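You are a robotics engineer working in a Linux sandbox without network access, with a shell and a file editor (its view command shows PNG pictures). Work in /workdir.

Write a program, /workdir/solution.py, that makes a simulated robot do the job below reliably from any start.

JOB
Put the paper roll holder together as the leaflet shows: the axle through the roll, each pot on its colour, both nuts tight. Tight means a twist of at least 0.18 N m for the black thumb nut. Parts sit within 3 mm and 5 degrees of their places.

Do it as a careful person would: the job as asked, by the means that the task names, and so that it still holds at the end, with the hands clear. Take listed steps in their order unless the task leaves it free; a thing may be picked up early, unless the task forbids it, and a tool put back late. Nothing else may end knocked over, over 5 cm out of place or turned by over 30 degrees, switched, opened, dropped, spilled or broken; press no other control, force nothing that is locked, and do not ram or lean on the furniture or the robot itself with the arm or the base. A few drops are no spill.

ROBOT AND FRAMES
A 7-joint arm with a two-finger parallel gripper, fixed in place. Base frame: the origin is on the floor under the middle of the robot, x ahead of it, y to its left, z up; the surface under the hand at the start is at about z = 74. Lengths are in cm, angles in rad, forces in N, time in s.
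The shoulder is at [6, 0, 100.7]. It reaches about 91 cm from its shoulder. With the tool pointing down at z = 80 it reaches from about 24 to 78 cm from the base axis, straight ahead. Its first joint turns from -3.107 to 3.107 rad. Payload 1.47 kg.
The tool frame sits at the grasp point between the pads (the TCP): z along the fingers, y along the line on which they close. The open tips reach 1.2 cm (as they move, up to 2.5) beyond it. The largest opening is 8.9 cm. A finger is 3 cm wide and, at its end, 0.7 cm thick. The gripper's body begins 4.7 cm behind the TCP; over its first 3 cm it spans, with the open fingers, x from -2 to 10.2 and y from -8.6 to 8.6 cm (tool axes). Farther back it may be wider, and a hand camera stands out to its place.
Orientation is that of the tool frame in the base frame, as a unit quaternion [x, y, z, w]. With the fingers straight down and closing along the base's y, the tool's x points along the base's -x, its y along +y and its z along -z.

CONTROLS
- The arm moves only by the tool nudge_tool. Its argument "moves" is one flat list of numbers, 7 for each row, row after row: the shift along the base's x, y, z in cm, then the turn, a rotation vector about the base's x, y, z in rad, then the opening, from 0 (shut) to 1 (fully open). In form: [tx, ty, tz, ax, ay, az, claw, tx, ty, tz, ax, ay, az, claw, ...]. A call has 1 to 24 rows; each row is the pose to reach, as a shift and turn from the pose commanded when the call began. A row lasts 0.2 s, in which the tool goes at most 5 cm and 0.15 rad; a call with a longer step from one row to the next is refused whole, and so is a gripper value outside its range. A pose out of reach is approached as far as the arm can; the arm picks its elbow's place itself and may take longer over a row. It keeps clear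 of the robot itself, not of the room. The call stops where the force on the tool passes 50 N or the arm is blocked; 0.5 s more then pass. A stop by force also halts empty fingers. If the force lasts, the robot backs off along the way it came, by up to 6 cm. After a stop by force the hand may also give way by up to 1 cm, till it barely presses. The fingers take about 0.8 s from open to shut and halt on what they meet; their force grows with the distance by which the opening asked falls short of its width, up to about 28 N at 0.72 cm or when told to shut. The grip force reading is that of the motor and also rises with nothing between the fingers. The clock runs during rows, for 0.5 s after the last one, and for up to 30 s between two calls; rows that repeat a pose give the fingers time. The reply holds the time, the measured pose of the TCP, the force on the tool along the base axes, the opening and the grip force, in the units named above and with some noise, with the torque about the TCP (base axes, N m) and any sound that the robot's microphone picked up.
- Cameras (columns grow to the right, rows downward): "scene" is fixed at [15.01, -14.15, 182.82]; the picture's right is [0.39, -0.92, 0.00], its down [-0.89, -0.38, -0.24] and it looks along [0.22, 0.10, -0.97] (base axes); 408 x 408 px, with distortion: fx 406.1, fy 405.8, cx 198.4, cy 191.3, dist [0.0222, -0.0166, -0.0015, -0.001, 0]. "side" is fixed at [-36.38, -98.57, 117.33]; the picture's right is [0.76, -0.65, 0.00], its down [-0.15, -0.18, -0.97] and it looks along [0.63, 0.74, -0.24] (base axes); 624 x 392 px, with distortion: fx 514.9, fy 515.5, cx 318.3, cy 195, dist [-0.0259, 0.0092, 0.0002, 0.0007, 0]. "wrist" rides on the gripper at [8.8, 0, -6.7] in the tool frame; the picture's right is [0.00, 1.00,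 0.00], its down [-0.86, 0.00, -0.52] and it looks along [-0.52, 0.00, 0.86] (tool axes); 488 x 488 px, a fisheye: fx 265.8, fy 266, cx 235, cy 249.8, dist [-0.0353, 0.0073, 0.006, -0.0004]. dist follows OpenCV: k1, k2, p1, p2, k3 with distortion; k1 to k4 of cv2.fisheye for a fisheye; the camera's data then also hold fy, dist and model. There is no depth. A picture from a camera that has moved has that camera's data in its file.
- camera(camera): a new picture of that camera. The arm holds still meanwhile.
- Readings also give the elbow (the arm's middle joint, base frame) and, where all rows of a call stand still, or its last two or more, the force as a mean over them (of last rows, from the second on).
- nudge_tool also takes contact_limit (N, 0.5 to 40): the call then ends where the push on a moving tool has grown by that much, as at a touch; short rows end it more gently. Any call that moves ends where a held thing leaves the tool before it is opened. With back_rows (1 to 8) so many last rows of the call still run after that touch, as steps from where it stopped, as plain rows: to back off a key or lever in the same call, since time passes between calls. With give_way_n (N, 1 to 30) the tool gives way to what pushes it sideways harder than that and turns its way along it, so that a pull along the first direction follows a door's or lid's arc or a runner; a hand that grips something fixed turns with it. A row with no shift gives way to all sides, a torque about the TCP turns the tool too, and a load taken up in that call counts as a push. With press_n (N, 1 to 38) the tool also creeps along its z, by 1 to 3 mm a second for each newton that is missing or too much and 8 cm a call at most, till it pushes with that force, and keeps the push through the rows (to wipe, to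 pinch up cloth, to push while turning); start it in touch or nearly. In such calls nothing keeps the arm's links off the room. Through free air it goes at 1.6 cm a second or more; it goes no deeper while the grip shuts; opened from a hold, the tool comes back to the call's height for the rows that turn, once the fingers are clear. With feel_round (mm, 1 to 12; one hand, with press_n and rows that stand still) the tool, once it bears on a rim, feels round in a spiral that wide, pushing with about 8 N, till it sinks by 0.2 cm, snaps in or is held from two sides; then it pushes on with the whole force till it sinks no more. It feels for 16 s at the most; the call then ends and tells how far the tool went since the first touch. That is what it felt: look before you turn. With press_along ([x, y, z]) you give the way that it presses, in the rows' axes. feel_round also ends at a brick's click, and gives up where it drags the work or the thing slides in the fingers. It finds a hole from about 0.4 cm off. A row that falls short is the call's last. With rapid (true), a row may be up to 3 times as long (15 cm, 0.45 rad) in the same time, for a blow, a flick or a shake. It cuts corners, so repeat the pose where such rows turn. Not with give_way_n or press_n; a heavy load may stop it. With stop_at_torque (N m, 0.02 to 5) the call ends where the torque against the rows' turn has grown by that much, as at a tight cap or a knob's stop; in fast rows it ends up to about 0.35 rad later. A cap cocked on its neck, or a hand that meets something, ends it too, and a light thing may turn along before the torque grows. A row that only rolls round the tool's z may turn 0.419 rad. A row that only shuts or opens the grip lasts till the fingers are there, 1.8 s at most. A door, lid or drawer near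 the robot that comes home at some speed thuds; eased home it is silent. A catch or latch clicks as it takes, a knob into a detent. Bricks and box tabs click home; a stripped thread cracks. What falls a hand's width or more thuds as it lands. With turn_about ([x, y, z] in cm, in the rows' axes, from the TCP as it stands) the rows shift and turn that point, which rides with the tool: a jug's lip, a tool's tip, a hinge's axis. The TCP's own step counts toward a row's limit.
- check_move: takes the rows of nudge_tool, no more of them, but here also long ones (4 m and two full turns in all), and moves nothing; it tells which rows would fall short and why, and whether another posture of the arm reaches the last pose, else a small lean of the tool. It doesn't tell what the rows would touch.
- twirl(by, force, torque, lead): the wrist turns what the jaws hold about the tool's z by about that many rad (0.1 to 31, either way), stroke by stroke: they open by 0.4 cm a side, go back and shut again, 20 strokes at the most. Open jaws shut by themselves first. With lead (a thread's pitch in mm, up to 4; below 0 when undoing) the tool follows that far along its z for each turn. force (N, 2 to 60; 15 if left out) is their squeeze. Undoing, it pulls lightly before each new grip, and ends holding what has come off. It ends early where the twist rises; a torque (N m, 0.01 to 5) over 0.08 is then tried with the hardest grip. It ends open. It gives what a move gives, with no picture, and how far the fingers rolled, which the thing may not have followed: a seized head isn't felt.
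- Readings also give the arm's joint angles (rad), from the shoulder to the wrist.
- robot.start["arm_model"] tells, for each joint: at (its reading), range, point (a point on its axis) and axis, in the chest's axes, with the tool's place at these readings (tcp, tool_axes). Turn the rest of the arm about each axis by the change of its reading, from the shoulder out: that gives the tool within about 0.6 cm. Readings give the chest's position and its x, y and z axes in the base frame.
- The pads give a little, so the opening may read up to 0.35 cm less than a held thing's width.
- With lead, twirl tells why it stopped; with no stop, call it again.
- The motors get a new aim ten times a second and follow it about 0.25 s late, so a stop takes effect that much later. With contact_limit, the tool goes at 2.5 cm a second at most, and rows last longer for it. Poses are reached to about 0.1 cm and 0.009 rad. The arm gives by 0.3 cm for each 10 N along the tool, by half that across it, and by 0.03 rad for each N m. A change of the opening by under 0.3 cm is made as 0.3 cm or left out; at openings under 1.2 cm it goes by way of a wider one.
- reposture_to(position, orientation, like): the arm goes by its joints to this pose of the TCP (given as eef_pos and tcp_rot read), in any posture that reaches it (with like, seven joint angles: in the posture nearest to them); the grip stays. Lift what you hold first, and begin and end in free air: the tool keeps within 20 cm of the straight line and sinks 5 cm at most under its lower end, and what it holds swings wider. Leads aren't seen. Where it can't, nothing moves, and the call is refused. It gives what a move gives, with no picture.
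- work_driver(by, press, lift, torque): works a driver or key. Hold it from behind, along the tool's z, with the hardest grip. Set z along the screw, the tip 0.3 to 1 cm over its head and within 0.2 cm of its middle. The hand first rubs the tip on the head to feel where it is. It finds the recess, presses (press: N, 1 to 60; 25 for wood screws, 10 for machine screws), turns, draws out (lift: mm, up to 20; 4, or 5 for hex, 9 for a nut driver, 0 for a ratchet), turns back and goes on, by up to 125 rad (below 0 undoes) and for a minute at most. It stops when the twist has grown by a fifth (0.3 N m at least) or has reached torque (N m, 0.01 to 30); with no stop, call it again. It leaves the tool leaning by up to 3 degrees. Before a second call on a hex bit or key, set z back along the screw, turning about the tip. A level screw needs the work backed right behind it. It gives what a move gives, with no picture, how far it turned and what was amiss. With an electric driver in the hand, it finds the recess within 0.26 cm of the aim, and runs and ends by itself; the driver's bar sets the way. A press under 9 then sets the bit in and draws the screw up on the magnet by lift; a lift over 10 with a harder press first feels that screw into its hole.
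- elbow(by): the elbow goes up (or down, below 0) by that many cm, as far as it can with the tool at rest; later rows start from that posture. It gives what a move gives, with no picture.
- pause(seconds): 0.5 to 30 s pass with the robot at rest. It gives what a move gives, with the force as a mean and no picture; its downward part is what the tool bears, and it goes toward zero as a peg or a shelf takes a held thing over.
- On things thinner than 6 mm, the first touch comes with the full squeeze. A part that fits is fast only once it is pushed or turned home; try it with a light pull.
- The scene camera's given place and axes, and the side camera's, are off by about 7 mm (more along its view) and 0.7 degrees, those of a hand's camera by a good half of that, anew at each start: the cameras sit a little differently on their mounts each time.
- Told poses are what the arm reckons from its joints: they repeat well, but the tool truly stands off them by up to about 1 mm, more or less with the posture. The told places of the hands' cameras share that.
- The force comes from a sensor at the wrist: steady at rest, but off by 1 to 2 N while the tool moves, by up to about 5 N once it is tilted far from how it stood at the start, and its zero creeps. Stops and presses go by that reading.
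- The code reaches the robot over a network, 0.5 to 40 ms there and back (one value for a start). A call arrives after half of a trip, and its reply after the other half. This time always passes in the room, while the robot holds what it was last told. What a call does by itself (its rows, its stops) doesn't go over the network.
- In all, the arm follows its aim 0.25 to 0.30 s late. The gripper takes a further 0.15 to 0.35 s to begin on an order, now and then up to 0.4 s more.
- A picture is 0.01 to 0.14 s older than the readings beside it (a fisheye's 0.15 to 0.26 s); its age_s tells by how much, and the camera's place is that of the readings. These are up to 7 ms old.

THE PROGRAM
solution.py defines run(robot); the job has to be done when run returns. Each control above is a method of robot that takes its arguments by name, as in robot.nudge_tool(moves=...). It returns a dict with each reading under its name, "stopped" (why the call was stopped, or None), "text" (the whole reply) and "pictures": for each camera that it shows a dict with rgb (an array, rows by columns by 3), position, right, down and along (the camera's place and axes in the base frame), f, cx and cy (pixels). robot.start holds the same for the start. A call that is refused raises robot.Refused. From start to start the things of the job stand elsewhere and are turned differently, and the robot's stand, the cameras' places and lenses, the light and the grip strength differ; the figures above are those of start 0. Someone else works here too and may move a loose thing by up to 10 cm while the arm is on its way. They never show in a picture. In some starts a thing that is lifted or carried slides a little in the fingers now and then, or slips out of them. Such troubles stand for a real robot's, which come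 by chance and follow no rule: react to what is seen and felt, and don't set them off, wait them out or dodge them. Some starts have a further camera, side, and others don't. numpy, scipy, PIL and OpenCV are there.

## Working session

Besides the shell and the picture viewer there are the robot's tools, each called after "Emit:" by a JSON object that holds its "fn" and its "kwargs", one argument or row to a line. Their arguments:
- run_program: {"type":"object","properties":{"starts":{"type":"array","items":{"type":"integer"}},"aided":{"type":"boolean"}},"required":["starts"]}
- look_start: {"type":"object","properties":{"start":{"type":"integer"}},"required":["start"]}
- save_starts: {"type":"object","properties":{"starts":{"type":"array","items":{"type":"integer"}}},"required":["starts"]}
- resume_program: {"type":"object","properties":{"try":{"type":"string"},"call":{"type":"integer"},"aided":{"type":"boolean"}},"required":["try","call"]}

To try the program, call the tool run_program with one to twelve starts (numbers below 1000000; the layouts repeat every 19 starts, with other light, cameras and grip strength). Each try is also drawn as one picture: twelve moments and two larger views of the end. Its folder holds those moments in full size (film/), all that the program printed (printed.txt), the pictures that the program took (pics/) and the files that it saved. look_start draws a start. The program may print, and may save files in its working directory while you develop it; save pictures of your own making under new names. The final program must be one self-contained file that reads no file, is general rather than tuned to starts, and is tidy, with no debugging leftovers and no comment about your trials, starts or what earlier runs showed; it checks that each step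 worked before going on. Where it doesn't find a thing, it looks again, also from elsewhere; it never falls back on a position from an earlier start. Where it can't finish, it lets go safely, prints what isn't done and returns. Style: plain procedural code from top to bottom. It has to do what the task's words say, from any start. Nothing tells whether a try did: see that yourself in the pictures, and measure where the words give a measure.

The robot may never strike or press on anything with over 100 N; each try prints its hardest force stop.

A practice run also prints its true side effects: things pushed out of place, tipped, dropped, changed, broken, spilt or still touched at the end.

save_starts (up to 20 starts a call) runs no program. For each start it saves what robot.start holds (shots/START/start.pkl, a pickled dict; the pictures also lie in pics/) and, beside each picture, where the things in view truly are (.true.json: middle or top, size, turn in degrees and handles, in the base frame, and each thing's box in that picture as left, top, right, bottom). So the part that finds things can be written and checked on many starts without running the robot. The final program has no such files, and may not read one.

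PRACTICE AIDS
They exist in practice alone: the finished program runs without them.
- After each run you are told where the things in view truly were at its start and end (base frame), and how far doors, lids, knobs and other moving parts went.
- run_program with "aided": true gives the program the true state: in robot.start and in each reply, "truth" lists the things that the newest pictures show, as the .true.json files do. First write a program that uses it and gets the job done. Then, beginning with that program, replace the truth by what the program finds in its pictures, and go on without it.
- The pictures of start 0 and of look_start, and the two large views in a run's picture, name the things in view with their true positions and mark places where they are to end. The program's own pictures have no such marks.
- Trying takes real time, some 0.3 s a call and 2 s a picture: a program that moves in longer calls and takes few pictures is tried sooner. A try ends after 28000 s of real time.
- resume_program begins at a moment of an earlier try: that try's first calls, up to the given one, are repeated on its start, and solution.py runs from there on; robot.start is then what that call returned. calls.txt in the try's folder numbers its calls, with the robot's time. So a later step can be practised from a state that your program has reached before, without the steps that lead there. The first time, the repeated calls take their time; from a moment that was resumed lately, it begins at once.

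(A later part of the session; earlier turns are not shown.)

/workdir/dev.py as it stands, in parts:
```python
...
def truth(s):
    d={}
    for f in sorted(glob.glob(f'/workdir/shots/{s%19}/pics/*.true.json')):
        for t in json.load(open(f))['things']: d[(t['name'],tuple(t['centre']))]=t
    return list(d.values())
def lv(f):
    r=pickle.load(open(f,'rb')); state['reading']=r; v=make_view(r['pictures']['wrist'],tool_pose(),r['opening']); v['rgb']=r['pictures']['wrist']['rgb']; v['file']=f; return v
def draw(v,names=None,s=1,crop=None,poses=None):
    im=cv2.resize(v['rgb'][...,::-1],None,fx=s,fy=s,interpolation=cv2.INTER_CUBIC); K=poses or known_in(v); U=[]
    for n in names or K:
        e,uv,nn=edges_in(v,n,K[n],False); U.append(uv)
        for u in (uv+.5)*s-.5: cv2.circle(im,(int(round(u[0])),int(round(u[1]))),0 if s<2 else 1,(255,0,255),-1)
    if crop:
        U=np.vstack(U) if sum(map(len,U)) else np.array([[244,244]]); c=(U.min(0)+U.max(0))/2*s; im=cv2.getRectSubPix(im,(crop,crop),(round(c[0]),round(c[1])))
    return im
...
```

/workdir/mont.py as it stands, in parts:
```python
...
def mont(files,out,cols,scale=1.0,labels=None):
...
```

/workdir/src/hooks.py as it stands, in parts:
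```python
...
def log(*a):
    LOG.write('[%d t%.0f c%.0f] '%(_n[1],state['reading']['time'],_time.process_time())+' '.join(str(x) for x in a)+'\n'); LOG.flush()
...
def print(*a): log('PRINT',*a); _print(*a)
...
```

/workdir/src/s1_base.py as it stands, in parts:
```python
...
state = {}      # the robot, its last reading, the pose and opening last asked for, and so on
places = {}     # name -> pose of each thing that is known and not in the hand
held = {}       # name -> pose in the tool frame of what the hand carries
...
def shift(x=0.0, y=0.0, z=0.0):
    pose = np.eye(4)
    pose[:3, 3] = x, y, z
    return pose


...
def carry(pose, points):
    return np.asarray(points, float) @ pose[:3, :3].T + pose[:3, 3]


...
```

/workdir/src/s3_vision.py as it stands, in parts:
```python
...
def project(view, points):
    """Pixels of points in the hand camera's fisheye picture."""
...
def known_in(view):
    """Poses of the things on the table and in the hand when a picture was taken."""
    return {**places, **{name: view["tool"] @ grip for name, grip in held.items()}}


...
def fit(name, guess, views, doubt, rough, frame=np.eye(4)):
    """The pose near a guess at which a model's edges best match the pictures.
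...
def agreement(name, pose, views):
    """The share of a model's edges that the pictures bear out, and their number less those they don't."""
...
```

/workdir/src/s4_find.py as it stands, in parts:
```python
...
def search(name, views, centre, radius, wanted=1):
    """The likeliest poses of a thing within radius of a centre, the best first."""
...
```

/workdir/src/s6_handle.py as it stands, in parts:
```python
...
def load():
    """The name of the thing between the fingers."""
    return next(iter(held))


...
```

```bash
cd /workdir; ls -l --time-style=full-iso solution.py runs/015_start28/{v000.pkl,log.txt,film.png} runs/015_start22/film.png | cut -c20-; sed -n '/^\[232 /,/^\[237 /p;/^\[269 /,/^\[274 /p;/^\[118 /,/^\[123 /p' runs/015_start28/log.txt | cut -c1-420; grep -n ' 340 view\| 336 view\| 326 view\| 329 view' runs/015_start28/log.txt;  grep -v '^   \. ' runs/015_start22/log.txt | sed -n '/STEP roll/,$p' | head -60 | cut -c1-150
```

```text
agent 1114490 1970-01-01 00:00:00.000000000 +0000 runs/015_start22/film.png
agent 1141426 1970-01-01 00:00:00.000000000 +0000 runs/015_start28/film.png
agent  152734 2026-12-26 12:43:16.922991984 +0000 runs/015_start28/log.txt
agent  719144 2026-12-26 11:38:49.906991984 +0000 runs/015_start28/v000.pkl
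agent   83021 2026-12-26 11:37:49.406991984 +0000 solution.py
[118 t217 c105] brought blue pot [48.97  2.94 79.25] hd45 lean4
   . 119 nudge_tool {'contact_limit': 5} t218 [49.01  2.93 80.79] F[-0.2  0.  -0.2] M[-0.01 -0.02  0.  ] w4.88 j-0.65 
   . 120 nudge_tool {'contact_limit': 5} t221 [49.05  3.05 79.58] F[1.7 1.6 0.3] M[ 0.05 -0.07  0.02] w4.88 j-0.65 stopped in row 9: the force on the tool changed by as much as was asked; the commanded pose now lies on the row's line, as far along as the tool got
[120 t221 c105] lower short 0.33
   . 121 nudge_tool {'press_n': 12, 'feel_round': 3, 'press_along': [0, 0, -1]} t230 [48.82  3.18 79.19] F[ 0.7 -0.3  0.5] M[0.   0.01 0.  ] w4.88 j-0.65 stopped in row 3: it sank and bears again, or is held from two sides; the commanded pose is now the measured one || topped in row 3: it sank and bears again, or is held from two sides; the commanded pose is now the measured one
[121 t230 c105] sink True
[121 t230 c105] release
   . 122 nudge_tool  t232 [48.85  3.25 79.18] F[0.1 0.  0. ] M[-0.01  0.01  0.  ] w6.00 j-0.65 
   . 123 nudge_tool  t233 [49.13  3.51 85.19] F[-0.1  0.2  0.2] M[-0.03 -0.02  0.01] w6.00 j-0.66 
[123 t233 c105] ==== STEP blue pot
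[232 t377 c121] brought first cheek [41.28 25.55 80.34] hd-0 lean0
   . 233 nudge_tool {'contact_limit': 5} t378 [41.34 25.54 82.05] F[-0.1 -0.3 -0.4] M[ 0.04 -0.03  0.01] w1.60 j0.70 
   . 234 nudge_tool {'contact_limit': 5} t380 [41.26 25.56 81.33] F[-0.7  0.   0.1] M[ 0.02 -0.04  0.  ] w1.60 j0.71 stopped in row 7: the force on the tool changed by as much as was asked; the commanded pose now lies on the row's line, as far along as the tool got
[234 t380 c121] lower short 0.99
   . 235 nudge_tool {'press_n': 12, 'feel_round': 3, 'press_along': [0, 0, -1]} t383 [41.26 25.57 80.05] F[-0.5  0.2  0.8] M[ 0.04 -0.04  0.  ] w1.60 j0.74 stopped in row 3: it sank and bears again, or is held from two sides; the commanded pose is now the measured one || topped in row 3: it sank and bears again, or is held from two sides; the commanded pose is now the measured one
[235 t383 c121] sink True
[235 t383 c121] release
   . 236 nudge_tool  t384 [41.27 25.57 80.05] F[-0.2 -0.1  0.2] M[ 0.02 -0.04  0.01] w2.59 j0.74 
   . 237 nudge_tool  t386 [41.29 25.62 86.06] F[-0.4 -0.2  0.2] M[ 0.02 -0.06  0.01] w2.59 j0.66 
[237 t386 c121] ==== STEP first cheek
[269 t426 c125] brought second cheek [41.22  1.53 80.35] hd-0 lean0
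   . 270 nudge_tool {'contact_limit': 5} t428 [41.24  1.55 82.1 ] F[-0.3 -0.1 -0.4] M[ 0.01 -0.06  0.01] w1.60 j0.05 
   . 271 nudge_tool {'contact_limit': 5} t430 [41.23  1.53 81.37] F[-1.  0.  0.] M[ 0.   -0.06  0.  ] w1.60 j0.05 stopped in row 5: the force on the tool changed by as much as was asked; the commanded pose now lies on the row's line, as far along as the tool got
[271 t430 c125] lower short 1.02
   . 272 nudge_tool {'press_n': 12, 'feel_round': 3, 'press_along': [0, 0, -1]} t433 [41.13  1.55 80.08] F[-0.9 -0.1  1.6] M[ 0.02 -0.03  0.02] w1.60 j0.05 stopped in row 3: it sank and bears again, or is held from two sides; the commanded pose is now the measured one || topped in row 3: it sank and bears again, or is held from two sides; the commanded pose is now the measured one
[272 t433 c125] sink True
[272 t433 c125] release
   . 273 nudge_tool  t434 [41.13  1.55 80.08] F[-0.3 -0.1  0.3] M[ 0.01 -0.06  0.01] w2.59 j0.05 
   . 274 nudge_tool  t435 [41.11  1.54 86.05] F[-0.3 -0.2 -0.1] M[ 0.02 -0.05  0.  ] w2.59 j0.06 
[274 t435 c125] ==== STEP second cheek
382:   . 329 view v064
388:   . 336 view v065
392:   . 340 view v066
[341 t568 c153] ==== STEP roll
[349 t578 c154] measure roll True 0.85 [42.71 50.9  77.97] yaw1.2 tilt0.0 ERR[ 0.01  0.1  -0.03] y1.0 t0
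[355 t585 c155]  recheck roll True [42.7  50.9  77.97] yaw1.2 tilt0.0 ERR[ 0.    0.1  -0.03] y1.0 t0
[355 t585 c156] measure axle True 0.76 [43.12 42.74 77.57] yaw1.1 tilt0.0 ERR[ 0.32  0.14 -0.03] y1.0 t0
[355 t585 c156] feed_axle
[355 t585 c156] pick axle 1.6 [ 2.25 -0.    2.9 ] [39.72 42.67 78.96] hd1 lean30
[368 t602 c156]  regauge axle [ 2.25 -0.    2.9 ] ERR[ 0.26  0.05 -0.05] y1.0 t0
[373 t608 c157]  regauge axle [ 2.25 -0.    2.9 ] ERR[ 0.25  0.03 -0.04] y1.0 t0
[373 t608 c157]  recheck roll False [42.7  50.9  77.97] yaw1.2 tilt0.0 ERR[ 0.    0.1  -0.03] y1.0 t0
[382 t620 c158] measure roll True 0.80 [42.73 50.92 77.97] yaw1.2 tilt0.0 ERR[ 0.03  0.12 -0.03] y1.0 t0
[388 t629 c158]  regauge axle [ 2.25 -0.    2.9 ] ERR[ 0.19 -0.01 -0.01] y1.0 t0
[388 t629 c158]  recheck roll False [42.73 50.92 77.97] yaw1.2 tilt0.0 ERR[ 0.03  0.12 -0.03] y1.0 t0
[397 t640 c160] measure roll True 0.80 [42.73 50.91 77.97] yaw1.1 tilt0.0 ERR[ 0.03  0.11 -0.03] y1.0 t0
[403 t651 c161]  regauge axle [ 2.25 -0.    2.9 ] ERR[ 0.27  0.   -0.07] y1.0 t0
[403 t651 c161]  recheck roll False [42.73 50.91 77.97] yaw1.1 tilt0.0 ERR[ 0.03  0.11 -0.03] y1.0 t0
[412 t662 c163] measure roll True 0.79 [42.74 50.91 77.97] yaw1.1 tilt0.0 ERR[ 0.04  0.11 -0.03] y1.0 t0
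[418 t672 c164]  regauge axle [ 2.25 -0.    2.9 ] ERR[0.25 0.   0.02] y1.0 t0
[418 t672 c164]  recheck roll False [42.74 50.91 77.97] yaw1.1 tilt0.0 ERR[ 0.04  0.11 -0.03] y1.0 t0
[427 t684 c166] measure roll True 0.77 [42.72 50.89 77.97] yaw1.1 tilt0.0 ERR[ 0.02  0.09 -0.03] y1.0 t0
[427 t684 c166] PRINT Setback: the axle did not get to its place
[427 t684 c166] free_hand
[433 t694 c167]  regauge axle [ 2.25 -0.    2.9 ] ERR[ 0.21  0.06 -0.01] y1.0 t0
[434 t695 c167] brought axle [39.82 42.61 78.96] hd1 lean30
[436 t699 c167] lower short 0.02
[436 t699 c167] release
[438 t702 c167] ==== STEP roll
[446 t711 c168] measure roll True 0.89 [42.72 50.9  77.97] yaw1.3 tilt0.0 ERR[ 0.02  0.1  -0.03] y1.0 t0
[452 t719 c169]  recheck roll True [42.69 50.89 77.97] yaw1.3 tilt0.0 ERR[-0.01  0.09 -0.03] y1.0 t0
[452 t719 c170] measure axle True 0.75 [43.3  42.77 77.8 ] yaw0.9 tilt0.0 ERR[0.3  0.17 0.2 ] y1.0 t0
[452 t719 c170] feed_axle
[452 t719 c171] pick axle 1.6 [ 2.25 -0.    2.9 ] [39.9  42.72 79.18] hd1 lean30
[465 t734 c172]  regauge axle [ 2.15 -0.01  2.65] ERR[0.2  0.08 0.48] y1.0 t0
[469 t740 c172]  regauge axle [ 2.15 -0.01  2.65] ERR[0.2  0.02 0.46] y1.0 t4
[469 t740 c172]  recheck roll False [42.69 50.89 77.97] yaw1.3 tilt0.0 ERR[-0.01  0.09 -0.03] y1.0 t0
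[478 t753 c174] measure roll True 0.77 [42.72 50.89 77.97] yaw1.1 tilt0.0 ERR[ 0.02  0.09 -0.03] y1.0 t0
[484 t764 c175]  regauge axle [ 2.15 -0.01  2.65] ERR[ 0.23 -0.    0.5 ] y1.0 t3
[484 t764 c175]  recheck roll False [42.72 50.89 77.97] yaw1.1 tilt0.0 ERR[ 0.02  0.09 -0.03] y1.0 t0
[493 t775 c178] measure roll True 0.79 [42.72 50.9  77.97] yaw1.1 tilt0.0 ERR[ 0.02  0.1  -0.03] y1.0 t0
[499 t786 c178]  regauge axle [ 2.15 -0.01  2.65] ERR[0.15 0.01 0.48] y1.0 t4
[499 t786 c178]  recheck roll False [42.72 50.9  77.97] yaw1.1 tilt0.0 ERR[ 0.02  0.1  -0.03] y1.0 t0
[508 t797 c181] measure roll True 0.78 [42.72 50.89 77.97] yaw1.0 tilt0.0 ERR[ 0.02  0.09 -0.03] y1.0 t0
[514 t809 c181]  regauge axle [ 2.15 -0.01  2.65] ERR[0.18 0.03 0.45] y1.0 t4
[514 t809 c181]  recheck roll False [42.72 50.89 77.97] yaw1.0 tilt0.0 ERR[ 0.02  0.09 -0.03] y1.0 t0
[523 t820 c183] measure roll True 0.77 [42.71 50.88 77.97] yaw1.1 tilt0.0 ERR[ 0.01  0.08 -0.03] y1.0 t0
[523 t820 c183] PRINT Setback: the axle did not get to its place
[523 t820 c183] free_hand
[524 t827 c184] release
[526 t830 c184] ==== STEP roll
[533 t837 c185]  recheck axle False [38.03 53.64 80.7 ] yaw149.7 tilt33.7 ERR[ -8.57 -48.36  79.9 ] y-98.0 t161
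[533 t837 c185] measure roll True 0.94 [42.54 50.96 77.97] yaw1.1 tilt0.0 ERR[ 0.04  0.16 -0.03] y1.0 t1
[539 t845 c185]  recheck roll True [42.51 50.92 77.97] yaw1.1 tilt0.0 ERR[ 0.01  0.12 -0.03] y1.0 t2
[539 t845 c188] measure axle True 0.59 [39.48 54.72 77.57] yaw1.2 tilt0.0 ERR[ -7.12 -47.28  76.77] y-98.0 t161
[539 t845 c188] feed_axle
[539 t845 c188] rearrange axle
[539 t845 c188] PRINT Setback: there is no room to take hold of the axle
[539 t845 c188] free_hand
[539 t845 c188] ==== STEP roll
[545 t855 c189]  recheck axle False [39.48 54.72 77.57] yaw1.2 tilt0.0 ERR[ -7.12 -47.28  76.77] y-98.0 t161
[545 t855 c189] measure roll True 0.99 [42.48 50.97 77.97] yaw1.1 tilt0.0 ERR[-0.02  0.17 -0.03] y1.0 t1
[551 t863 c190]  recheck roll True [42.49 50.93 77.97] yaw1.1 tilt0.0 ERR[-0.01  0.13 -0.03] y1.0 t1
```

```bash
cd /workdir; cat >> dev.py <<'EOF'
def at(run,n,more=()):
    """state as at view n of a run; gives the views"""
    V=[]
    for k in list(more)+[n]:
        d=pickle.load(open(f'/workdir/runs/{run}/v{k:03d}.pkl','rb')); state.update({a:(list(b) if isinstance(b,list) else b) for a,b in d['state'].items()})
        places.clear(); places.update(d['places']); held.clear(); held.update(d['held']); v=lv(f'/workdir/runs/{run}/v{k:03d}.pkl'); v['truth']=d.get('truth'); V.append(v)
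    return V if more else V[0]
def tru(v,key): return [(t['centre'],t['yaw'],t['tilt']) for t in v['truth'] if key in t['name']]
def raw(v,s=1): return cv2.resize(v['rgb'][...,::-1],None,fx=s,fy=s,interpolation=cv2.INTER_CUBIC)
EOF
export OMP_NUM_THREADS=1; cat mont.py; grep -n 'view\|STEP\|measure' runs/015_start28/log.txt | sed -n '/STEP roll/,$p' | head -14 | cut -c1-100; python3 - <<'EOF'
from dev import *
ims=[]
for n in (62,63,64,66):
    v=at('015_start28',n); ims+=[draw(v,[k for k in known_in(v) if k in('roll','axle')],2)]
    print(agreement('roll',places['roll'],[v]),agreement('axle',known_in(v)['axle'],[v]))
mont(ims,'v/a.png',2)
EOF
```

```text
import cv2, numpy as np, sys
def mont(files,out,cols,scale=1.0,labels=None):
    ims=[cv2.imread(f) if isinstance(f,str) else f for f in files]
    ims=[cv2.resize(i,None,fx=scale,fy=scale,interpolation=cv2.INTER_CUBIC if scale>1 else cv2.INTER_AREA) for i in ims]
    h=max(i.shape[0] for i in ims); w=max(i.shape[1] for i in ims)
    rows=(len(ims)+cols-1)//cols
    M=np.zeros((rows*h,cols*w,3),np.uint8)
    for k,i in enumerate(ims):
        i=i.copy()
        if labels: cv2.putText(i,str(labels[k]),(3,15),0,0.5,(0,0,255),2)
        M[k//cols*h:k//cols*h+i.shape[0],k%cols*w:k%cols*w+i.shape[1]]=i
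    cv2.imwrite(out,M)
362:[309 t476 c129] ==== STEP roll
366:   . 314 view v060
368:   . 317 view v061
369:[317 t488 c130] measure roll True 0.92 [41.22 53.16 77.97] yaw-4.9 tilt0.0 ERR[-0.08 -0.14 -0.03
371:   . 320 view v062
373:   . 323 view v063
375:[323 t495 c131] measure axle True 0.82 [40.75 45.03 77.57] yaw175.0 tilt0.0 ERR[ 0.25 -0.07 -0.0
382:   . 329 view v064
388:   . 336 view v065
392:   . 340 view v066
398:   . 345 view v067
401:   . 349 view v068
402:[349 t529 c133] measure roll True 0.82 [41.26 53.25 77.97] yaw-5.0 tilt0.0 ERR[-0.04 -0.05 -0.03
407:   . 355 view v069
(np.float64(0.8380348393165605), np.float64(57.04112137953439)) (np.float64(0.4137113772515379), np.float64(-5.661025148760089))
(np.float64(0.9105417473620037), np.float64(58.94934366233647)) (np.float64(0.8592923063464696), np.float64(57.30092288850574))
(np.float64(0.9290570613673909), np.float64(50.78004850494342)) (np.float64(0.6608041557288641), np.float64(30.355798424956433))
(np.float64(0.10080371161088998), np.float64(-25.14213276401592)) (np.float64(0.8073038011011473), np.float64(27.512392684788345))
```

View /workdir/v/a.png

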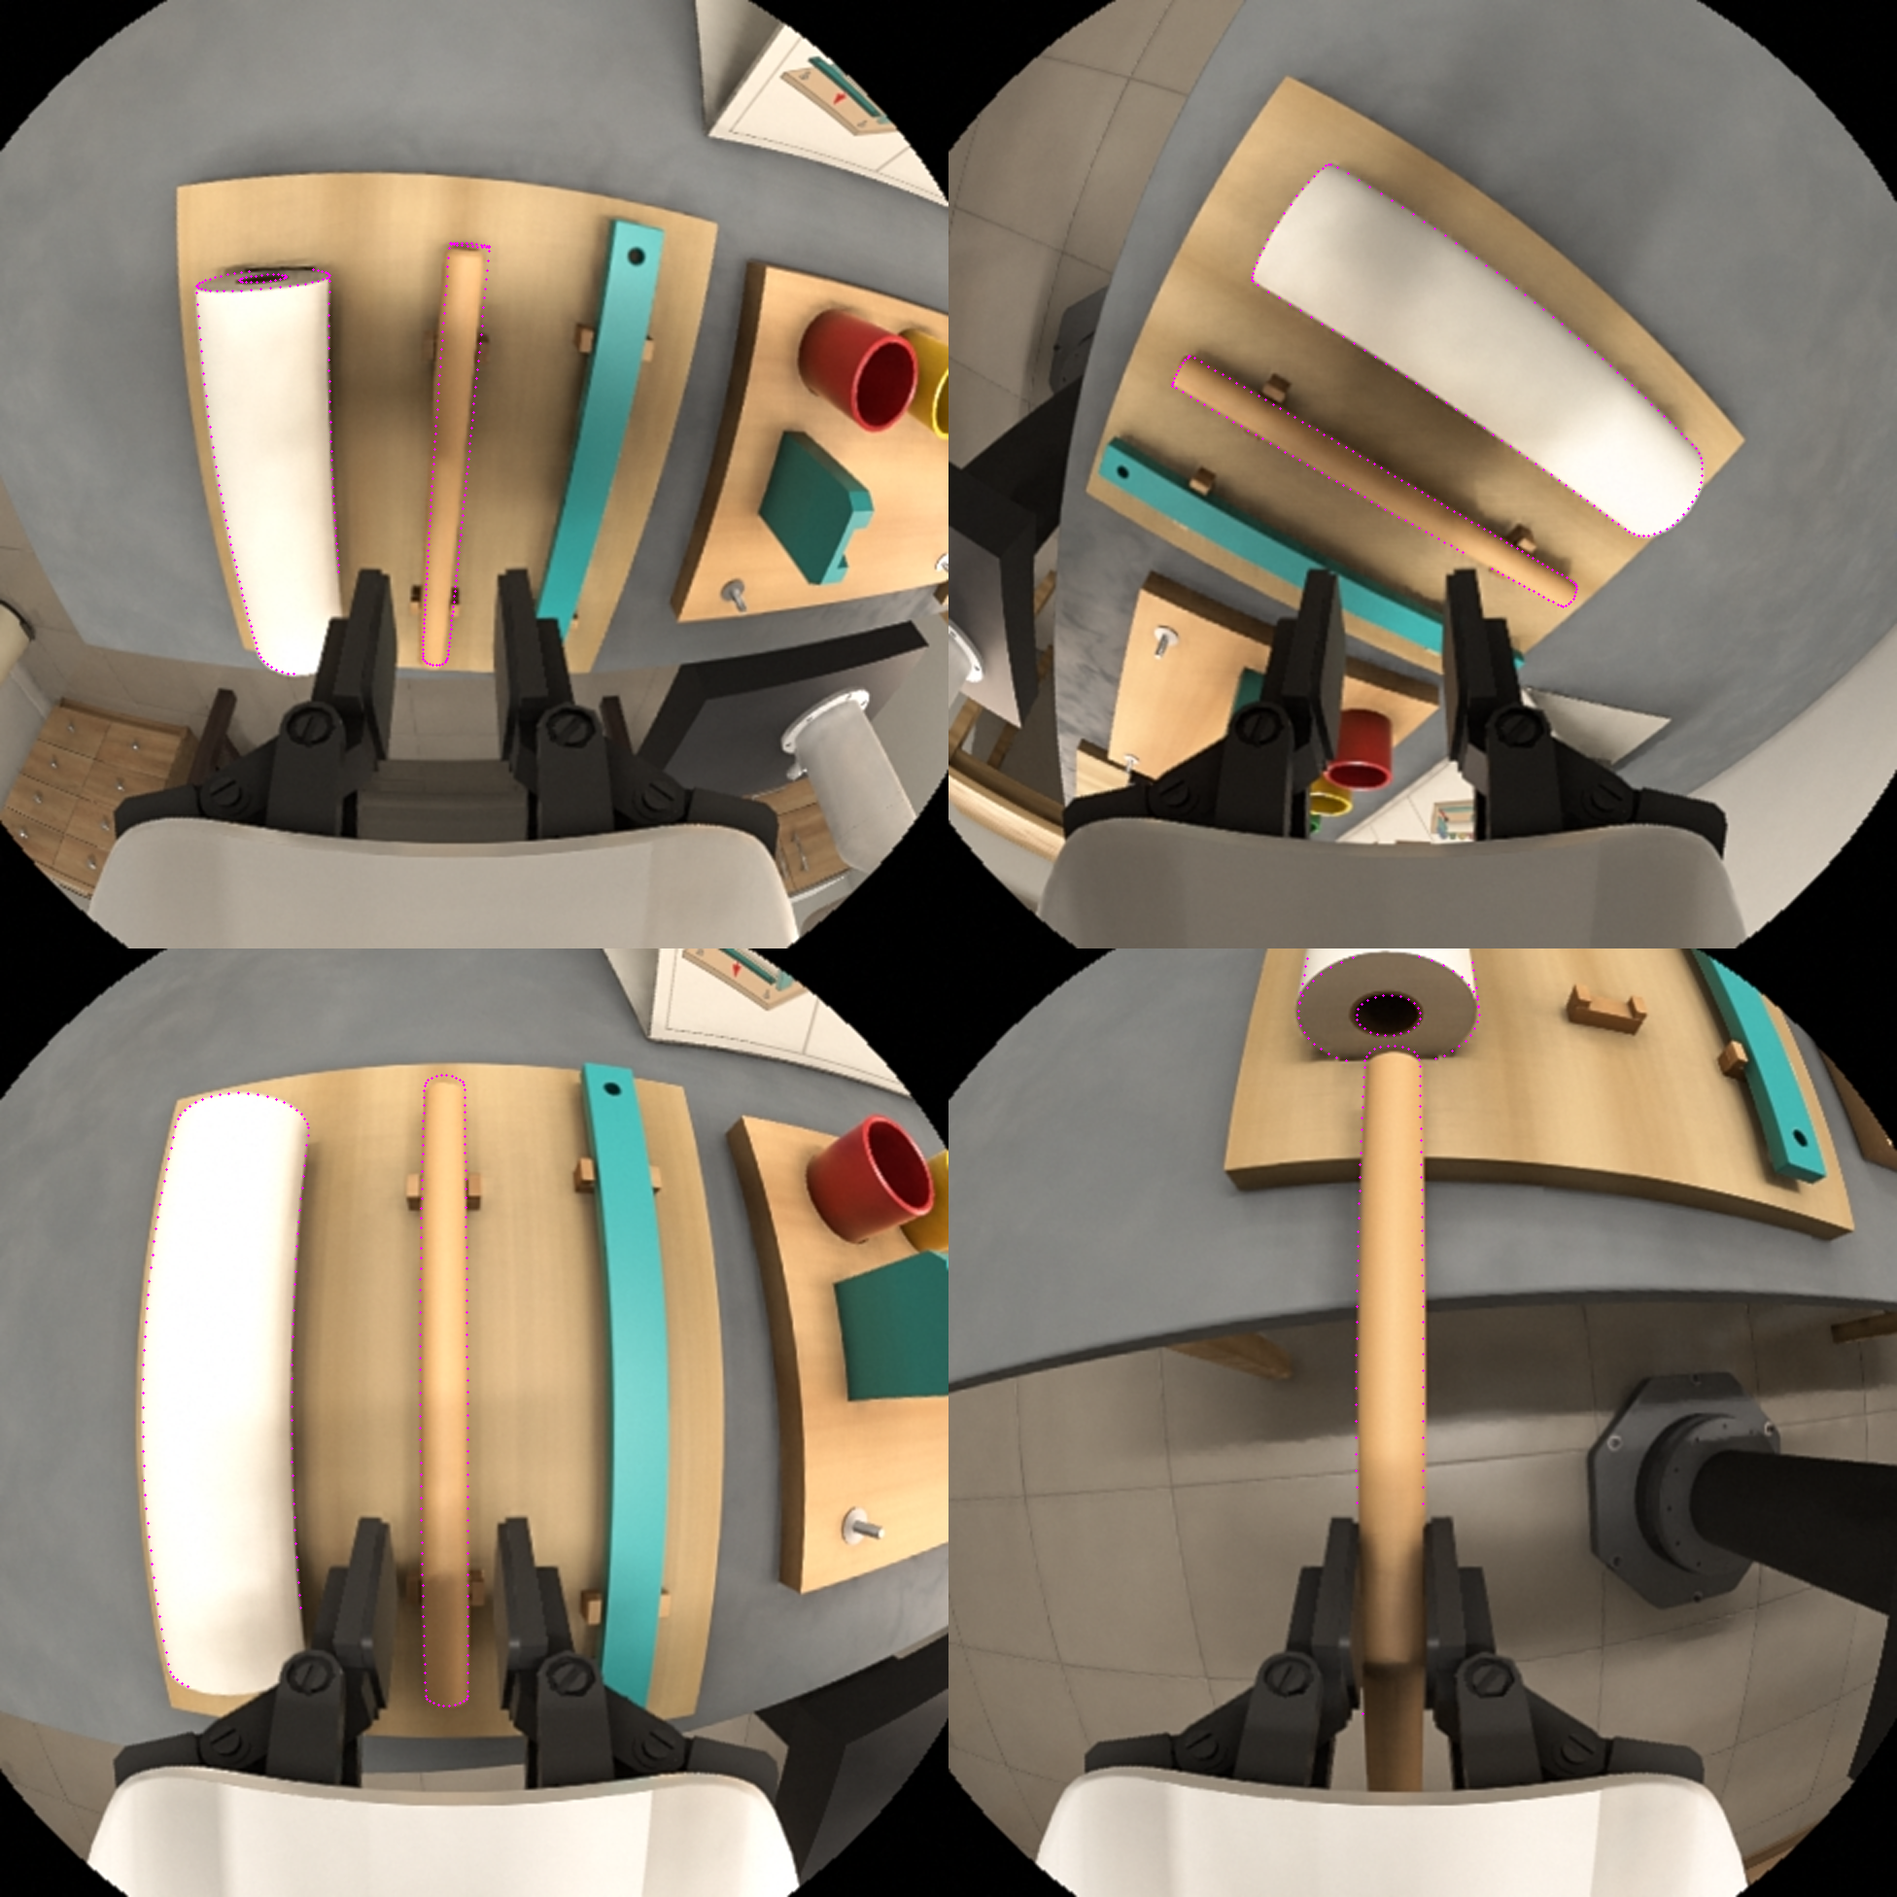

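```bash
cd /workdir; export OMP_NUM_THREADS=1; python3 - <<'EOF'
from dev import *
print([t for t in truth(9) if 'axle' in t['name'] or 'cheek' in t['name'] or 'base' in t['name']][:3])
ims=[]
def crop(v,n,p,pt,s=6,size=300):
    im=draw(v,[n],s,None,{n:p}); c=(project(v,np.array([pt]))[0]+.5)*s; return cv2.getRectSubPix(im,(size,size),(round(c[0]),round(c[1])))
for run,N in (('015_start28',(62,63,64,66)),):
  for n in N:
    v=at(run,n); p=known_in(v)['axle'].copy(); t=tru(v,'axle')[0]; p[:3,3]=t[0]; p[:3,3]+=(-0.04,-0.08,-0.03)
    for sd in (-1,1): ims.append(crop(v,'axle',p,carry(p,sd*11.9*X)))
mont(ims,'v/a.png',4)
EOF
```

```text
[{'name': 'roll holder base', 'centre': [41.4, 13.5, 76.1], 'size': [32.0, 23.0, 4.3], 'yaw': -90.0, 'tilt': 0, 'foot_top_z': [74.0, 78.3], 'box': [1, 176, 190, 317]}, {'name': 'slotted holder cheek', 'centre': [35.5, -10.7, 78.9], 'size': [1.6, 5.6, 8.6], 'yaw': -91.0, 'tilt': 0, 'foot_top_z': [74.6, 83.2], 'box': [-43, 214, -4, 261]}, {'name': 'slotted holder cheek', 'centre': [46.5, -10.9, 78.9], 'size': [1.6, 5.6, 8.6], 'yaw': -91.0, 'tilt': 0, 'foot_top_z': [74.6, 83.2], 'box': [-21, 263, 16, 311]}]
```

View /workdir/v/a.png

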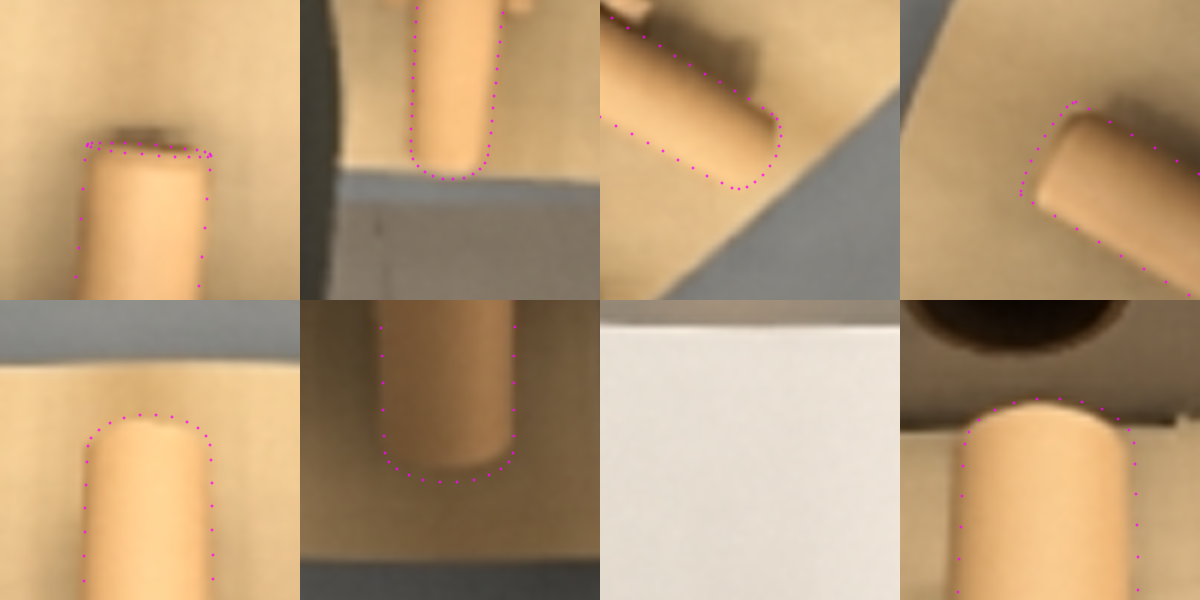

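```bash
cd /workdir; export OMP_NUM_THREADS=1; grep 'view\|regauge\|measure\|PRINT\|short\|pick' runs/015_start28/log.txt | sed -n '14,36p' | cut -c1-110; echo; grep 'view\|regauge\|measure\|PRINT\|short\|pick' runs/015_start22/log.txt | grep -B6 -A4 'has moved' | cut -c1-130;  grep 'view\|regauge\|measure\|PRINT\|short\|pick' runs/015_start22/log.txt | grep -B8 -A1 '^\[465' | cut -c1-130; for s in 22 29; do grep 'short\|pick\|regauge\|measure' runs/015_start$s/log.txt | sed '/axle/,$d' | awk '/regauge/{k=$5 $6 $7 $8 $9; if(k==p) next; p=k} {print}' | cut -c1-130; done
```

```text
   . 57 view v013
[57 t122 c89] measure green pot True 0.55 [ 25.97 -11.54  78.56] yaw-35.5 tilt0.0 ERR[-0.03 -0.04 -0.04] y-49.
[57 t122 c89] pick green pot 5.0 [ 0.21 -0.    1.07] [ 26.03 -11.59  79.65] hd-36 lean15
   . 62 view v014
   . 69 view v015
[69 t142 c89]  regauge green pot [ 0.21 -0.    1.07] ERR[-0.15  0.14 -0.05] y-49.0 t0
   . 75 view v016
[75 t150 c90]  regauge green pot [ 0.21 -0.    1.07] ERR[-0.1  -0.03 -0.04] y17.0 t0
[78 t155 c90] lower short 0.02
   . 84 view v017
   . 87 view v018
[87 t165 c96] measure green pot True 0.65 [49.02  9.94 78.16] yaw-85.9 tilt0.0 ERR[ 0.02 -0.06  0.06] y17.0 t0
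   . 91 view v019
   . 95 view v020
[95 t186 c102] measure blue pot True 0.55 [ 49.43 -17.51  78.56] yaw-68.7 tilt0.0 ERR[ 0.03 -0.11 -0.04] y4.0 
[95 t186 c102] pick blue pot 5.0 [ 0.  -0.   1.1] [ 49.43 -17.51  79.66] hd-24 lean0
   . 100 view v021
   . 107 view v022
[107 t205 c103]  regauge blue pot [ 0.  -0.   1.1] ERR[-0.05  0.05  0.06] y3.0 t0
   . 112 view v023
[112 t211 c104]  regauge blue pot [0.07 0.   1.22] ERR[ 0.04  0.03 -0.08] y72.0 t0
   . 117 view v024
[117 t215 c105]  regauge blue pot [0.07 0.   1.22] ERR[-0.03  0.01 -0.1 ] y72.0 t4

   . 48 view v011
   . 51 view v012
   . 55 view v013
[55 t120 c92] measure green pot True 0.49 [ 40.69 -22.43  78.3 ] yaw-124.2 tilt0.0 ERR[ 0.19  0.27 -0.3 ] y-7.0 t0
[55 t120 c92] pick green pot 5.0 [ 0.  -0.   1.1] [ 40.69 -22.43  79.4 ] hd-34 lean0
   . 60 view v014
[60 t132 c92] PRINT Setback: the green pot has moved
   . 64 view v015
   . 67 view v016
[67 t141 c94] measure red pot True 0.83 [ 42.53 -35.65  78.6 ] yaw168.1 tilt0.0 ERR[ 0.03  0.05 -0.  ] y-121.0 t0
[67 t141 c95] pick red pot 5.0 [ 0.  -0.   1.1] [ 42.53 -35.65  79.7 ] hd-42 lean0
   . 446 view v088
[446 t711 c168] measure roll True 0.89 [42.72 50.9  77.97] yaw1.3 tilt0.0 ERR[ 0.02  0.1  -0.03] y1.0 t0
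   . 449 view v089
   . 452 view v090
[452 t719 c170] measure axle True 0.75 [43.3  42.77 77.8 ] yaw0.9 tilt0.0 ERR[0.3  0.17 0.2 ] y1.0 t0
[452 t719 c171] pick axle 1.6 [ 2.25 -0.    2.9 ] [39.9  42.72 79.18] hd1 lean30
   . 458 view v091
   . 465 view v092
[465 t734 c172]  regauge axle [ 2.15 -0.01  2.65] ERR[0.2  0.08 0.48] y1.0 t0
   . 469 view v093
[55 t120 c92] measure green pot True 0.49 [ 40.69 -22.43  78.3 ] yaw-124.2 tilt0.0 ERR[ 0.19  0.27 -0.3 ] y-7.0 t0
[55 t120 c92] pick green pot 5.0 [ 0.  -0.   1.1] [ 40.69 -22.43  79.4 ] hd-34 lean0
[67 t141 c94] measure red pot True 0.83 [ 42.53 -35.65  78.6 ] yaw168.1 tilt0.0 ERR[ 0.03  0.05 -0.  ] y-121.0 t0
[67 t141 c95] pick red pot 5.0 [ 0.  -0.   1.1] [ 42.53 -35.65  79.7 ] hd-42 lean0
[79 t156 c95]  regauge red pot [ 0.  -0.   1.1] ERR[-0.02 -0.04  0.07] y-121.0 t0
[89 t171 c96] lower short 0.58
[99 t200 c99] measure red pot True 0.71 [54.05 21.82 78.14] yaw-136.0 tilt0.0 ERR[0.05 0.12 0.04] y-34.0 t0
[107 t214 c100] measure yellow pot True 0.81 [ 50.78 -34.12  78.6 ] yaw-163.9 tilt0.0 ERR[0.08 0.08 0.  ] y14.0 t0
[107 t214 c101] pick yellow pot 5.0 [ 0.  -0.   1.1] [ 50.77 -34.12  79.7 ] hd-44 lean0
[119 t228 c101]  regauge yellow pot [ 0.  -0.   1.1] ERR[0.02 0.01 0.02] y14.0 t0
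[128 t243 c102] lower short 0.58
   . 129 nudge_tool {'press_n': 12, 'feel_round': 3, 'press_along': [0, 0, -1]} t252 [53.55 14.43 79.22] F[ 0.4 -0.3  0.3] M[0.02 
[138 t262 c104] measure yellow pot True 0.88 [53.65 14.57 78.17] yaw-176.5 tilt0.0 ERR[0.05 0.07 0.07] y103.0 t0
[145 t272 c110] measure blue pot True 0.54 [ 52.03 -22.83  78.3 ] yaw-70.2 tilt0.0 ERR[-0.07  0.27 -0.3 ] y7.0 t0
[145 t272 c110] pick blue pot 5.0 [ 0.  -0.   1.1] [ 52.03 -22.83  79.4 ] hd-25 lean0
[157 t290 c111]  regauge blue pot [ 0.  -0.   1.1] ERR[-0.31  0.13 -0.27] y7.0 t0
[165 t302 c112] lower short 0.68
   . 166 nudge_tool {'press_n': 12, 'feel_round': 3, 'press_along': [0, 0, -1]} t310 [53.23  0.24 79.27] F[0.3 0.1 0.8] M[-0.02  0
[176 t322 c117] measure blue pot True 0.48 [53.26  0.41 78.46] yaw-111.2 tilt7.0 ERR[-0.04  0.01 -0.04] y77.0 t11
[176 t322 c117] pick blue pot 5.0 [ 0.  -0.   1.1] [53.21  0.28 79.55] hd69 lean7
[195 t351 c120] lower short 0.23
[205 t362 c123] measure blue pot True 0.70 [53.63  0.73 78.13] yaw-173.8 tilt0.0 ERR[0.03 0.03 0.03] y55.0 t0
[212 t374 c127] measure green pot False 0.04 [ 40.69 -22.43  78.3 ] yaw-124.2 tilt0.0
[228 t405 c139] measure green pot True 0.62 [ 33.9  -22.71  78.6 ] yaw-107.8 tilt0.0 ERR[ 0.1  -0.01  0.  ] y-10.0 t0
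[228 t405 c139] pick green pot 5.0 [ 0.  -0.   1.1] [ 33.9  -22.71  79.7 ] hd-48 lean0
[240 t422 c139]  regauge green pot [ 0.  -0.   1.1] ERR[-0.    0.02 -0.05] y-10.0 t0
[246 t430 c141]  regauge green pot [-0.04  0.01  1.41] ERR[-0.06 -0.02 -0.34] y82.0 t0
[254 t440 c142] lower short -0.13
[265 t452 c144] measure green pot True 0.72 [53.64  7.65 78.17] yaw-162.2 tilt0.0 ERR[0.14 0.05 0.07] y81.0 t0
[272 t464 c146] measure second cheek True 0.88 [ 36.63 -16.12  78.9 ] yaw-92.3 tilt0.0 ERR[0.13 0.08 0.  ] y-92.0 t0
[272 t464 c146] pick second cheek 1.6 [-0. -0.  1.] [ 36.63 -16.12  79.9 ] hd-2 lean0
[284 t478 c146]  regauge second cheek [-0. -0.  1.] ERR[ 0.03 -0.04 -0.05] y-92.0 t0
[293 t490 c147] lower short 0.93
[303 t518 c148] measure second cheek True 0.81 [46.13 22.96 79.06] yaw-89.7 tilt0.0 ERR[ 0.03  0.06 -0.04] y-90.0 t0
[310 t529 c150] measure first cheek True 0.84 [ 47.62 -16.51  78.9 ] yaw-92.1 tilt0.0 ERR[0.12 0.09 0.  ] y-92.0 t0
[310 t529 c150] pick first cheek 1.6 [ 0. -0.  1.] [ 47.62 -16.51  79.9 ] hd178 lean0
[323 t545 c151]  regauge first cheek [ 0. -0.  1.] ERR[ 0.14 -0.02  0.01] y-92.0 t0
[332 t558 c152] lower short -0.24
[341 t568 c153] measure first cheek True 0.91 [45.93 -1.05 79.06] yaw89.7 tilt0.0 ERR[ 0.13  0.05 -0.04] y90.0 t0
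[349 t578 c154] measure roll True 0.85 [42.71 50.9  77.97] yaw1.2 tilt0.0 ERR[ 0.01  0.1  -0.03] y1.0 t0
[56 t124 c95] measure green pot True 0.67 [35.77 16.14 78.58] yaw-78.7 tilt0.0 ERR[-0.03 -0.06 -0.02] y16.0 t0
[56 t124 c95] pick green pot 5.0 [ 0.  -0.   1.1] [35.77 16.14 79.68] hd26 lean0
[68 t144 c96]  regauge green pot [ 0.  -0.   1.1] ERR[-0.14 -0.08 -0.01] y16.0 t0
[77 t159 c98] lower short 0.09
[86 t170 c105] measure green pot True 0.69 [26.67 49.92 78.11] yaw-67.1 tilt1.7 ERR[-0.13 -0.08  0.01] y66.0 t0
[93 t186 c107] measure blue pot True 0.84 [56.75 33.77 78.58] yaw29.2 tilt0.0 ERR[-0.05 -0.03 -0.02] y103.0 t0
[93 t186 c107] pick blue pot 5.0 [ 0.  -0.   1.1] [56.75 33.77 79.68] hd29 lean0
[105 t202 c107]  regauge blue pot [ 0.  -0.   1.1] ERR[-0.07  0.01 -0.01] y103.0 t0
[114 t216 c109] lower short 0.10
[123 t226 c110] measure blue pot True 0.81 [31.58 54.83 78.14] yaw-148.6 tilt0.0 ERR[-0.12 -0.07  0.04] y135.0 t0
[130 t236 c111] measure red pot True 0.81 [53.31 24.9  78.59] yaw-43.8 tilt0.0 ERR[-0.09 -0.   -0.01] y133.0 t0
[130 t236 c111] pick red pot 5.0 [ 0.  -0.   1.1] [53.31 24.89 79.69] hd1 lean0
[142 t250 c112]  regauge red pot [ 0.  -0.   1.1] ERR[-0.18 -0.03 -0.04] y132.0 t0
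[151 t261 c112] lower short 0.02
[160 t272 c115] measure red pot True 0.73 [16.8  39.9  78.12] yaw-48.3 tilt1.6 ERR[-0.1  -0.1   0.02] y-153.0 t0
[168 t284 c116] measure yellow pot True 0.88 [69.52 22.69 78.59] yaw-72.2 tilt0.0 ERR[-0.08 -0.11 -0.01] y15.0 t0
[168 t284 c116] pick yellow pot 5.0 [ 0.  -0.   1.1] [69.52 22.69 79.69] hd18 lean0
[180 t300 c117]  regauge yellow pot [ 0.  -0.   1.1] ERR[-0.2   0.    0.01] y16.0 t1
[186 t308 c118]  regauge yellow pot [-0.38 -0.    1.31] ERR[-0.19 -0.5  -0.19] y73.0 t1
[189 t313 c118] lower short 0.74
   . 190 nudge_tool {'press_n': 12, 'feel_round': 3, 'press_along': [0, 0, -1]} t322 [21.69 44.66 79.21] F[-0.1  0.4  1.8] M[-0.05
[199 t333 c121] measure yellow pot True 0.74 [21.7  44.76 78.17] yaw11.7 tilt0.0 ERR[-0.1  -0.14  0.07] y75.0 t0
[205 t344 c127] measure second cheek True 0.80 [41.36 22.05 78.89] yaw-43.6 tilt0.0 ERR[-0.04 -0.05 -0.01] y-44.0 t0
[205 t344 c127] pick second cheek 1.6 [-0. -0.  1.] [41.36 22.05 79.89] hd46 lean0
[217 t362 c127]  regauge second cheek [-0. -0.  1.] ERR[-0.09 -0.13 -0.06] y-44.0 t0
[226 t373 c128] lower short 1.00
   . 227 nudge_tool {'press_n': 12, 'feel_round': 3, 'press_along': [0, 0, -1]} t375 [21.43 33.31 80.06] F[-0.7  0.7  1. ] M[-0.08
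[237 t389 c130] measure second cheek True 0.97 [21.27 33.4  79.03] yaw45.8 tilt0.0 ERR[-0.03 -0.1  -0.07] y46.0 t0
[237 t389 c130] pick second cheek 1.6 [-0. -0.  1.] [21.27 33.4  80.03] hd136 lean0
[256 t414 c132] lower short 0.92
   . 257 nudge_tool {'press_n': 12, 'feel_round': 3, 'press_along': [0, 0, -1]} t421 [21.42 33.15 80.06] F[-0.1  0.8  0.9] M[-0.01
[267 t435 c134] measure second cheek True 0.96 [21.37 33.25 79.03] yaw46.1 tilt0.0 ERR[-0.03 -0.05 -0.07] y46.0 t0
[267 t435 c134] pick second cheek 1.6 [-0. -0.  1.] [21.37 33.25 80.03] hd136 lean0
[286 t461 c135] lower short -0.27
[296 t474 c137] measure second cheek True 0.93 [21.31 33.23 79.33] yaw46.2 tilt0.0 ERR[-0.09 -0.07  0.23] y46.0 t0
[304 t487 c138] measure first cheek True 0.87 [48.92 30.02 78.89] yaw-43.5 tilt0.0 ERR[-0.08 -0.08 -0.01] y-44.0 t0
[304 t487 c138] pick first cheek 1.6 [-0. -0.  1.] [48.92 30.03 79.89] hd46 lean0
[316 t502 c139]  regauge first cheek [-0. -0.  1.] ERR[-0.08 -0.13 -0.07] y-44.0 t0
[324 t514 c140] lower short -0.22
[334 t528 c141] measure first cheek True 0.89 [38.01 50.5  79.33] yaw-133.8 tilt0.0 ERR[-0.09 -0.    0.23] y-134.0 t0
[342 t540 c143] measure roll True 0.81 [-2.77 77.1  77.94] yaw36.0 tilt0.1 ERR[-0.07  0.   -0.06] y36.0 t0
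```

```bash
cd /workdir; export OMP_NUM_THREADS=1; grep -h ' 14[0-5] view\| 246 view' runs/015_start22/log.txt; grep -h ' 186 view' runs/015_start29/log.txt; python3 - <<'EOF'
from dev import *
import re
def vn(run,call): return int(re.search(r' %d view v(\d+)'%call,open(f'runs/{run}/log.txt').read()).group(1))
ims=[]
for run,n,name in (('015_start22',12,'green'),('015_start22',13,'green'),('015_start22',vn('015_start22',145)-1,'blue'),('015_start22',vn('015_start22',145),'blue'),('015_start28',20,'blue'),('015_start28',23,'blue'),('015_start22',vn('015_start22',246),'green'),('015_start29',vn('015_start29',186),'yellow')):
    v=at(run,n); N=name+' pot'; p=shift(*tru(v,name)[0][0]); 
    if N in held: p=v['tool']@held[N]
    s=2 if N in held else 3
    ims.append(draw(v,[N],s,480,{N:p})); print(run,n,agreement(N,p,[v]),agreement(N,fit(N,p,[v],(0.1,0.1,0.01,.001,.001,.001),0),[v]))
mont(ims,'v/a.png',4)
EOF
```

```text
   . 142 view v029
   . 145 view v030
   . 246 view v050
   . 186 view v037
015_start22 12 (np.float64(0.27227969484033937), np.float64(-29.501570656503667)) (np.float64(0.6363435762158471), np.float64(30.933033651830627))
015_start22 13 (np.float64(0.1973771931140962), np.float64(-41.935385943060034)) (np.float64(0.5108811754253708), np.float64(10.106275120611556))
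015_start22 29 (np.float64(0.33583934508980573), np.float64(-18.950668715092256)) (np.float64(0.6320442243559576), np.float64(30.219341243088962))
015_start22 30 (np.float64(0.36993361320262713), np.float64(-13.291020208363896)) (np.float64(0.531620220595637), np.float64(13.548956618875735))
015_start28 20 (np.float64(0.2968977745873355), np.float64(-25.41496941850231)) (np.float64(0.5307148738396057), np.float64(13.398669057374548))
015_start28 23 (np.float64(0.0), np.float64(-26.55)) (np.float64(0.0), np.float64(-26.1))
015_start22 50 (np.float64(0.412344108421709), np.float64(-1.8451386873362594)) (np.float64(0.30353312443637065), np.float64(-7.323343778181467))
015_start29 37 (np.float64(0.3282350095988528), np.float64(-7.914724376074567)) (np.float64(0.6117648972399391), np.float64(11.161777909555799))
```

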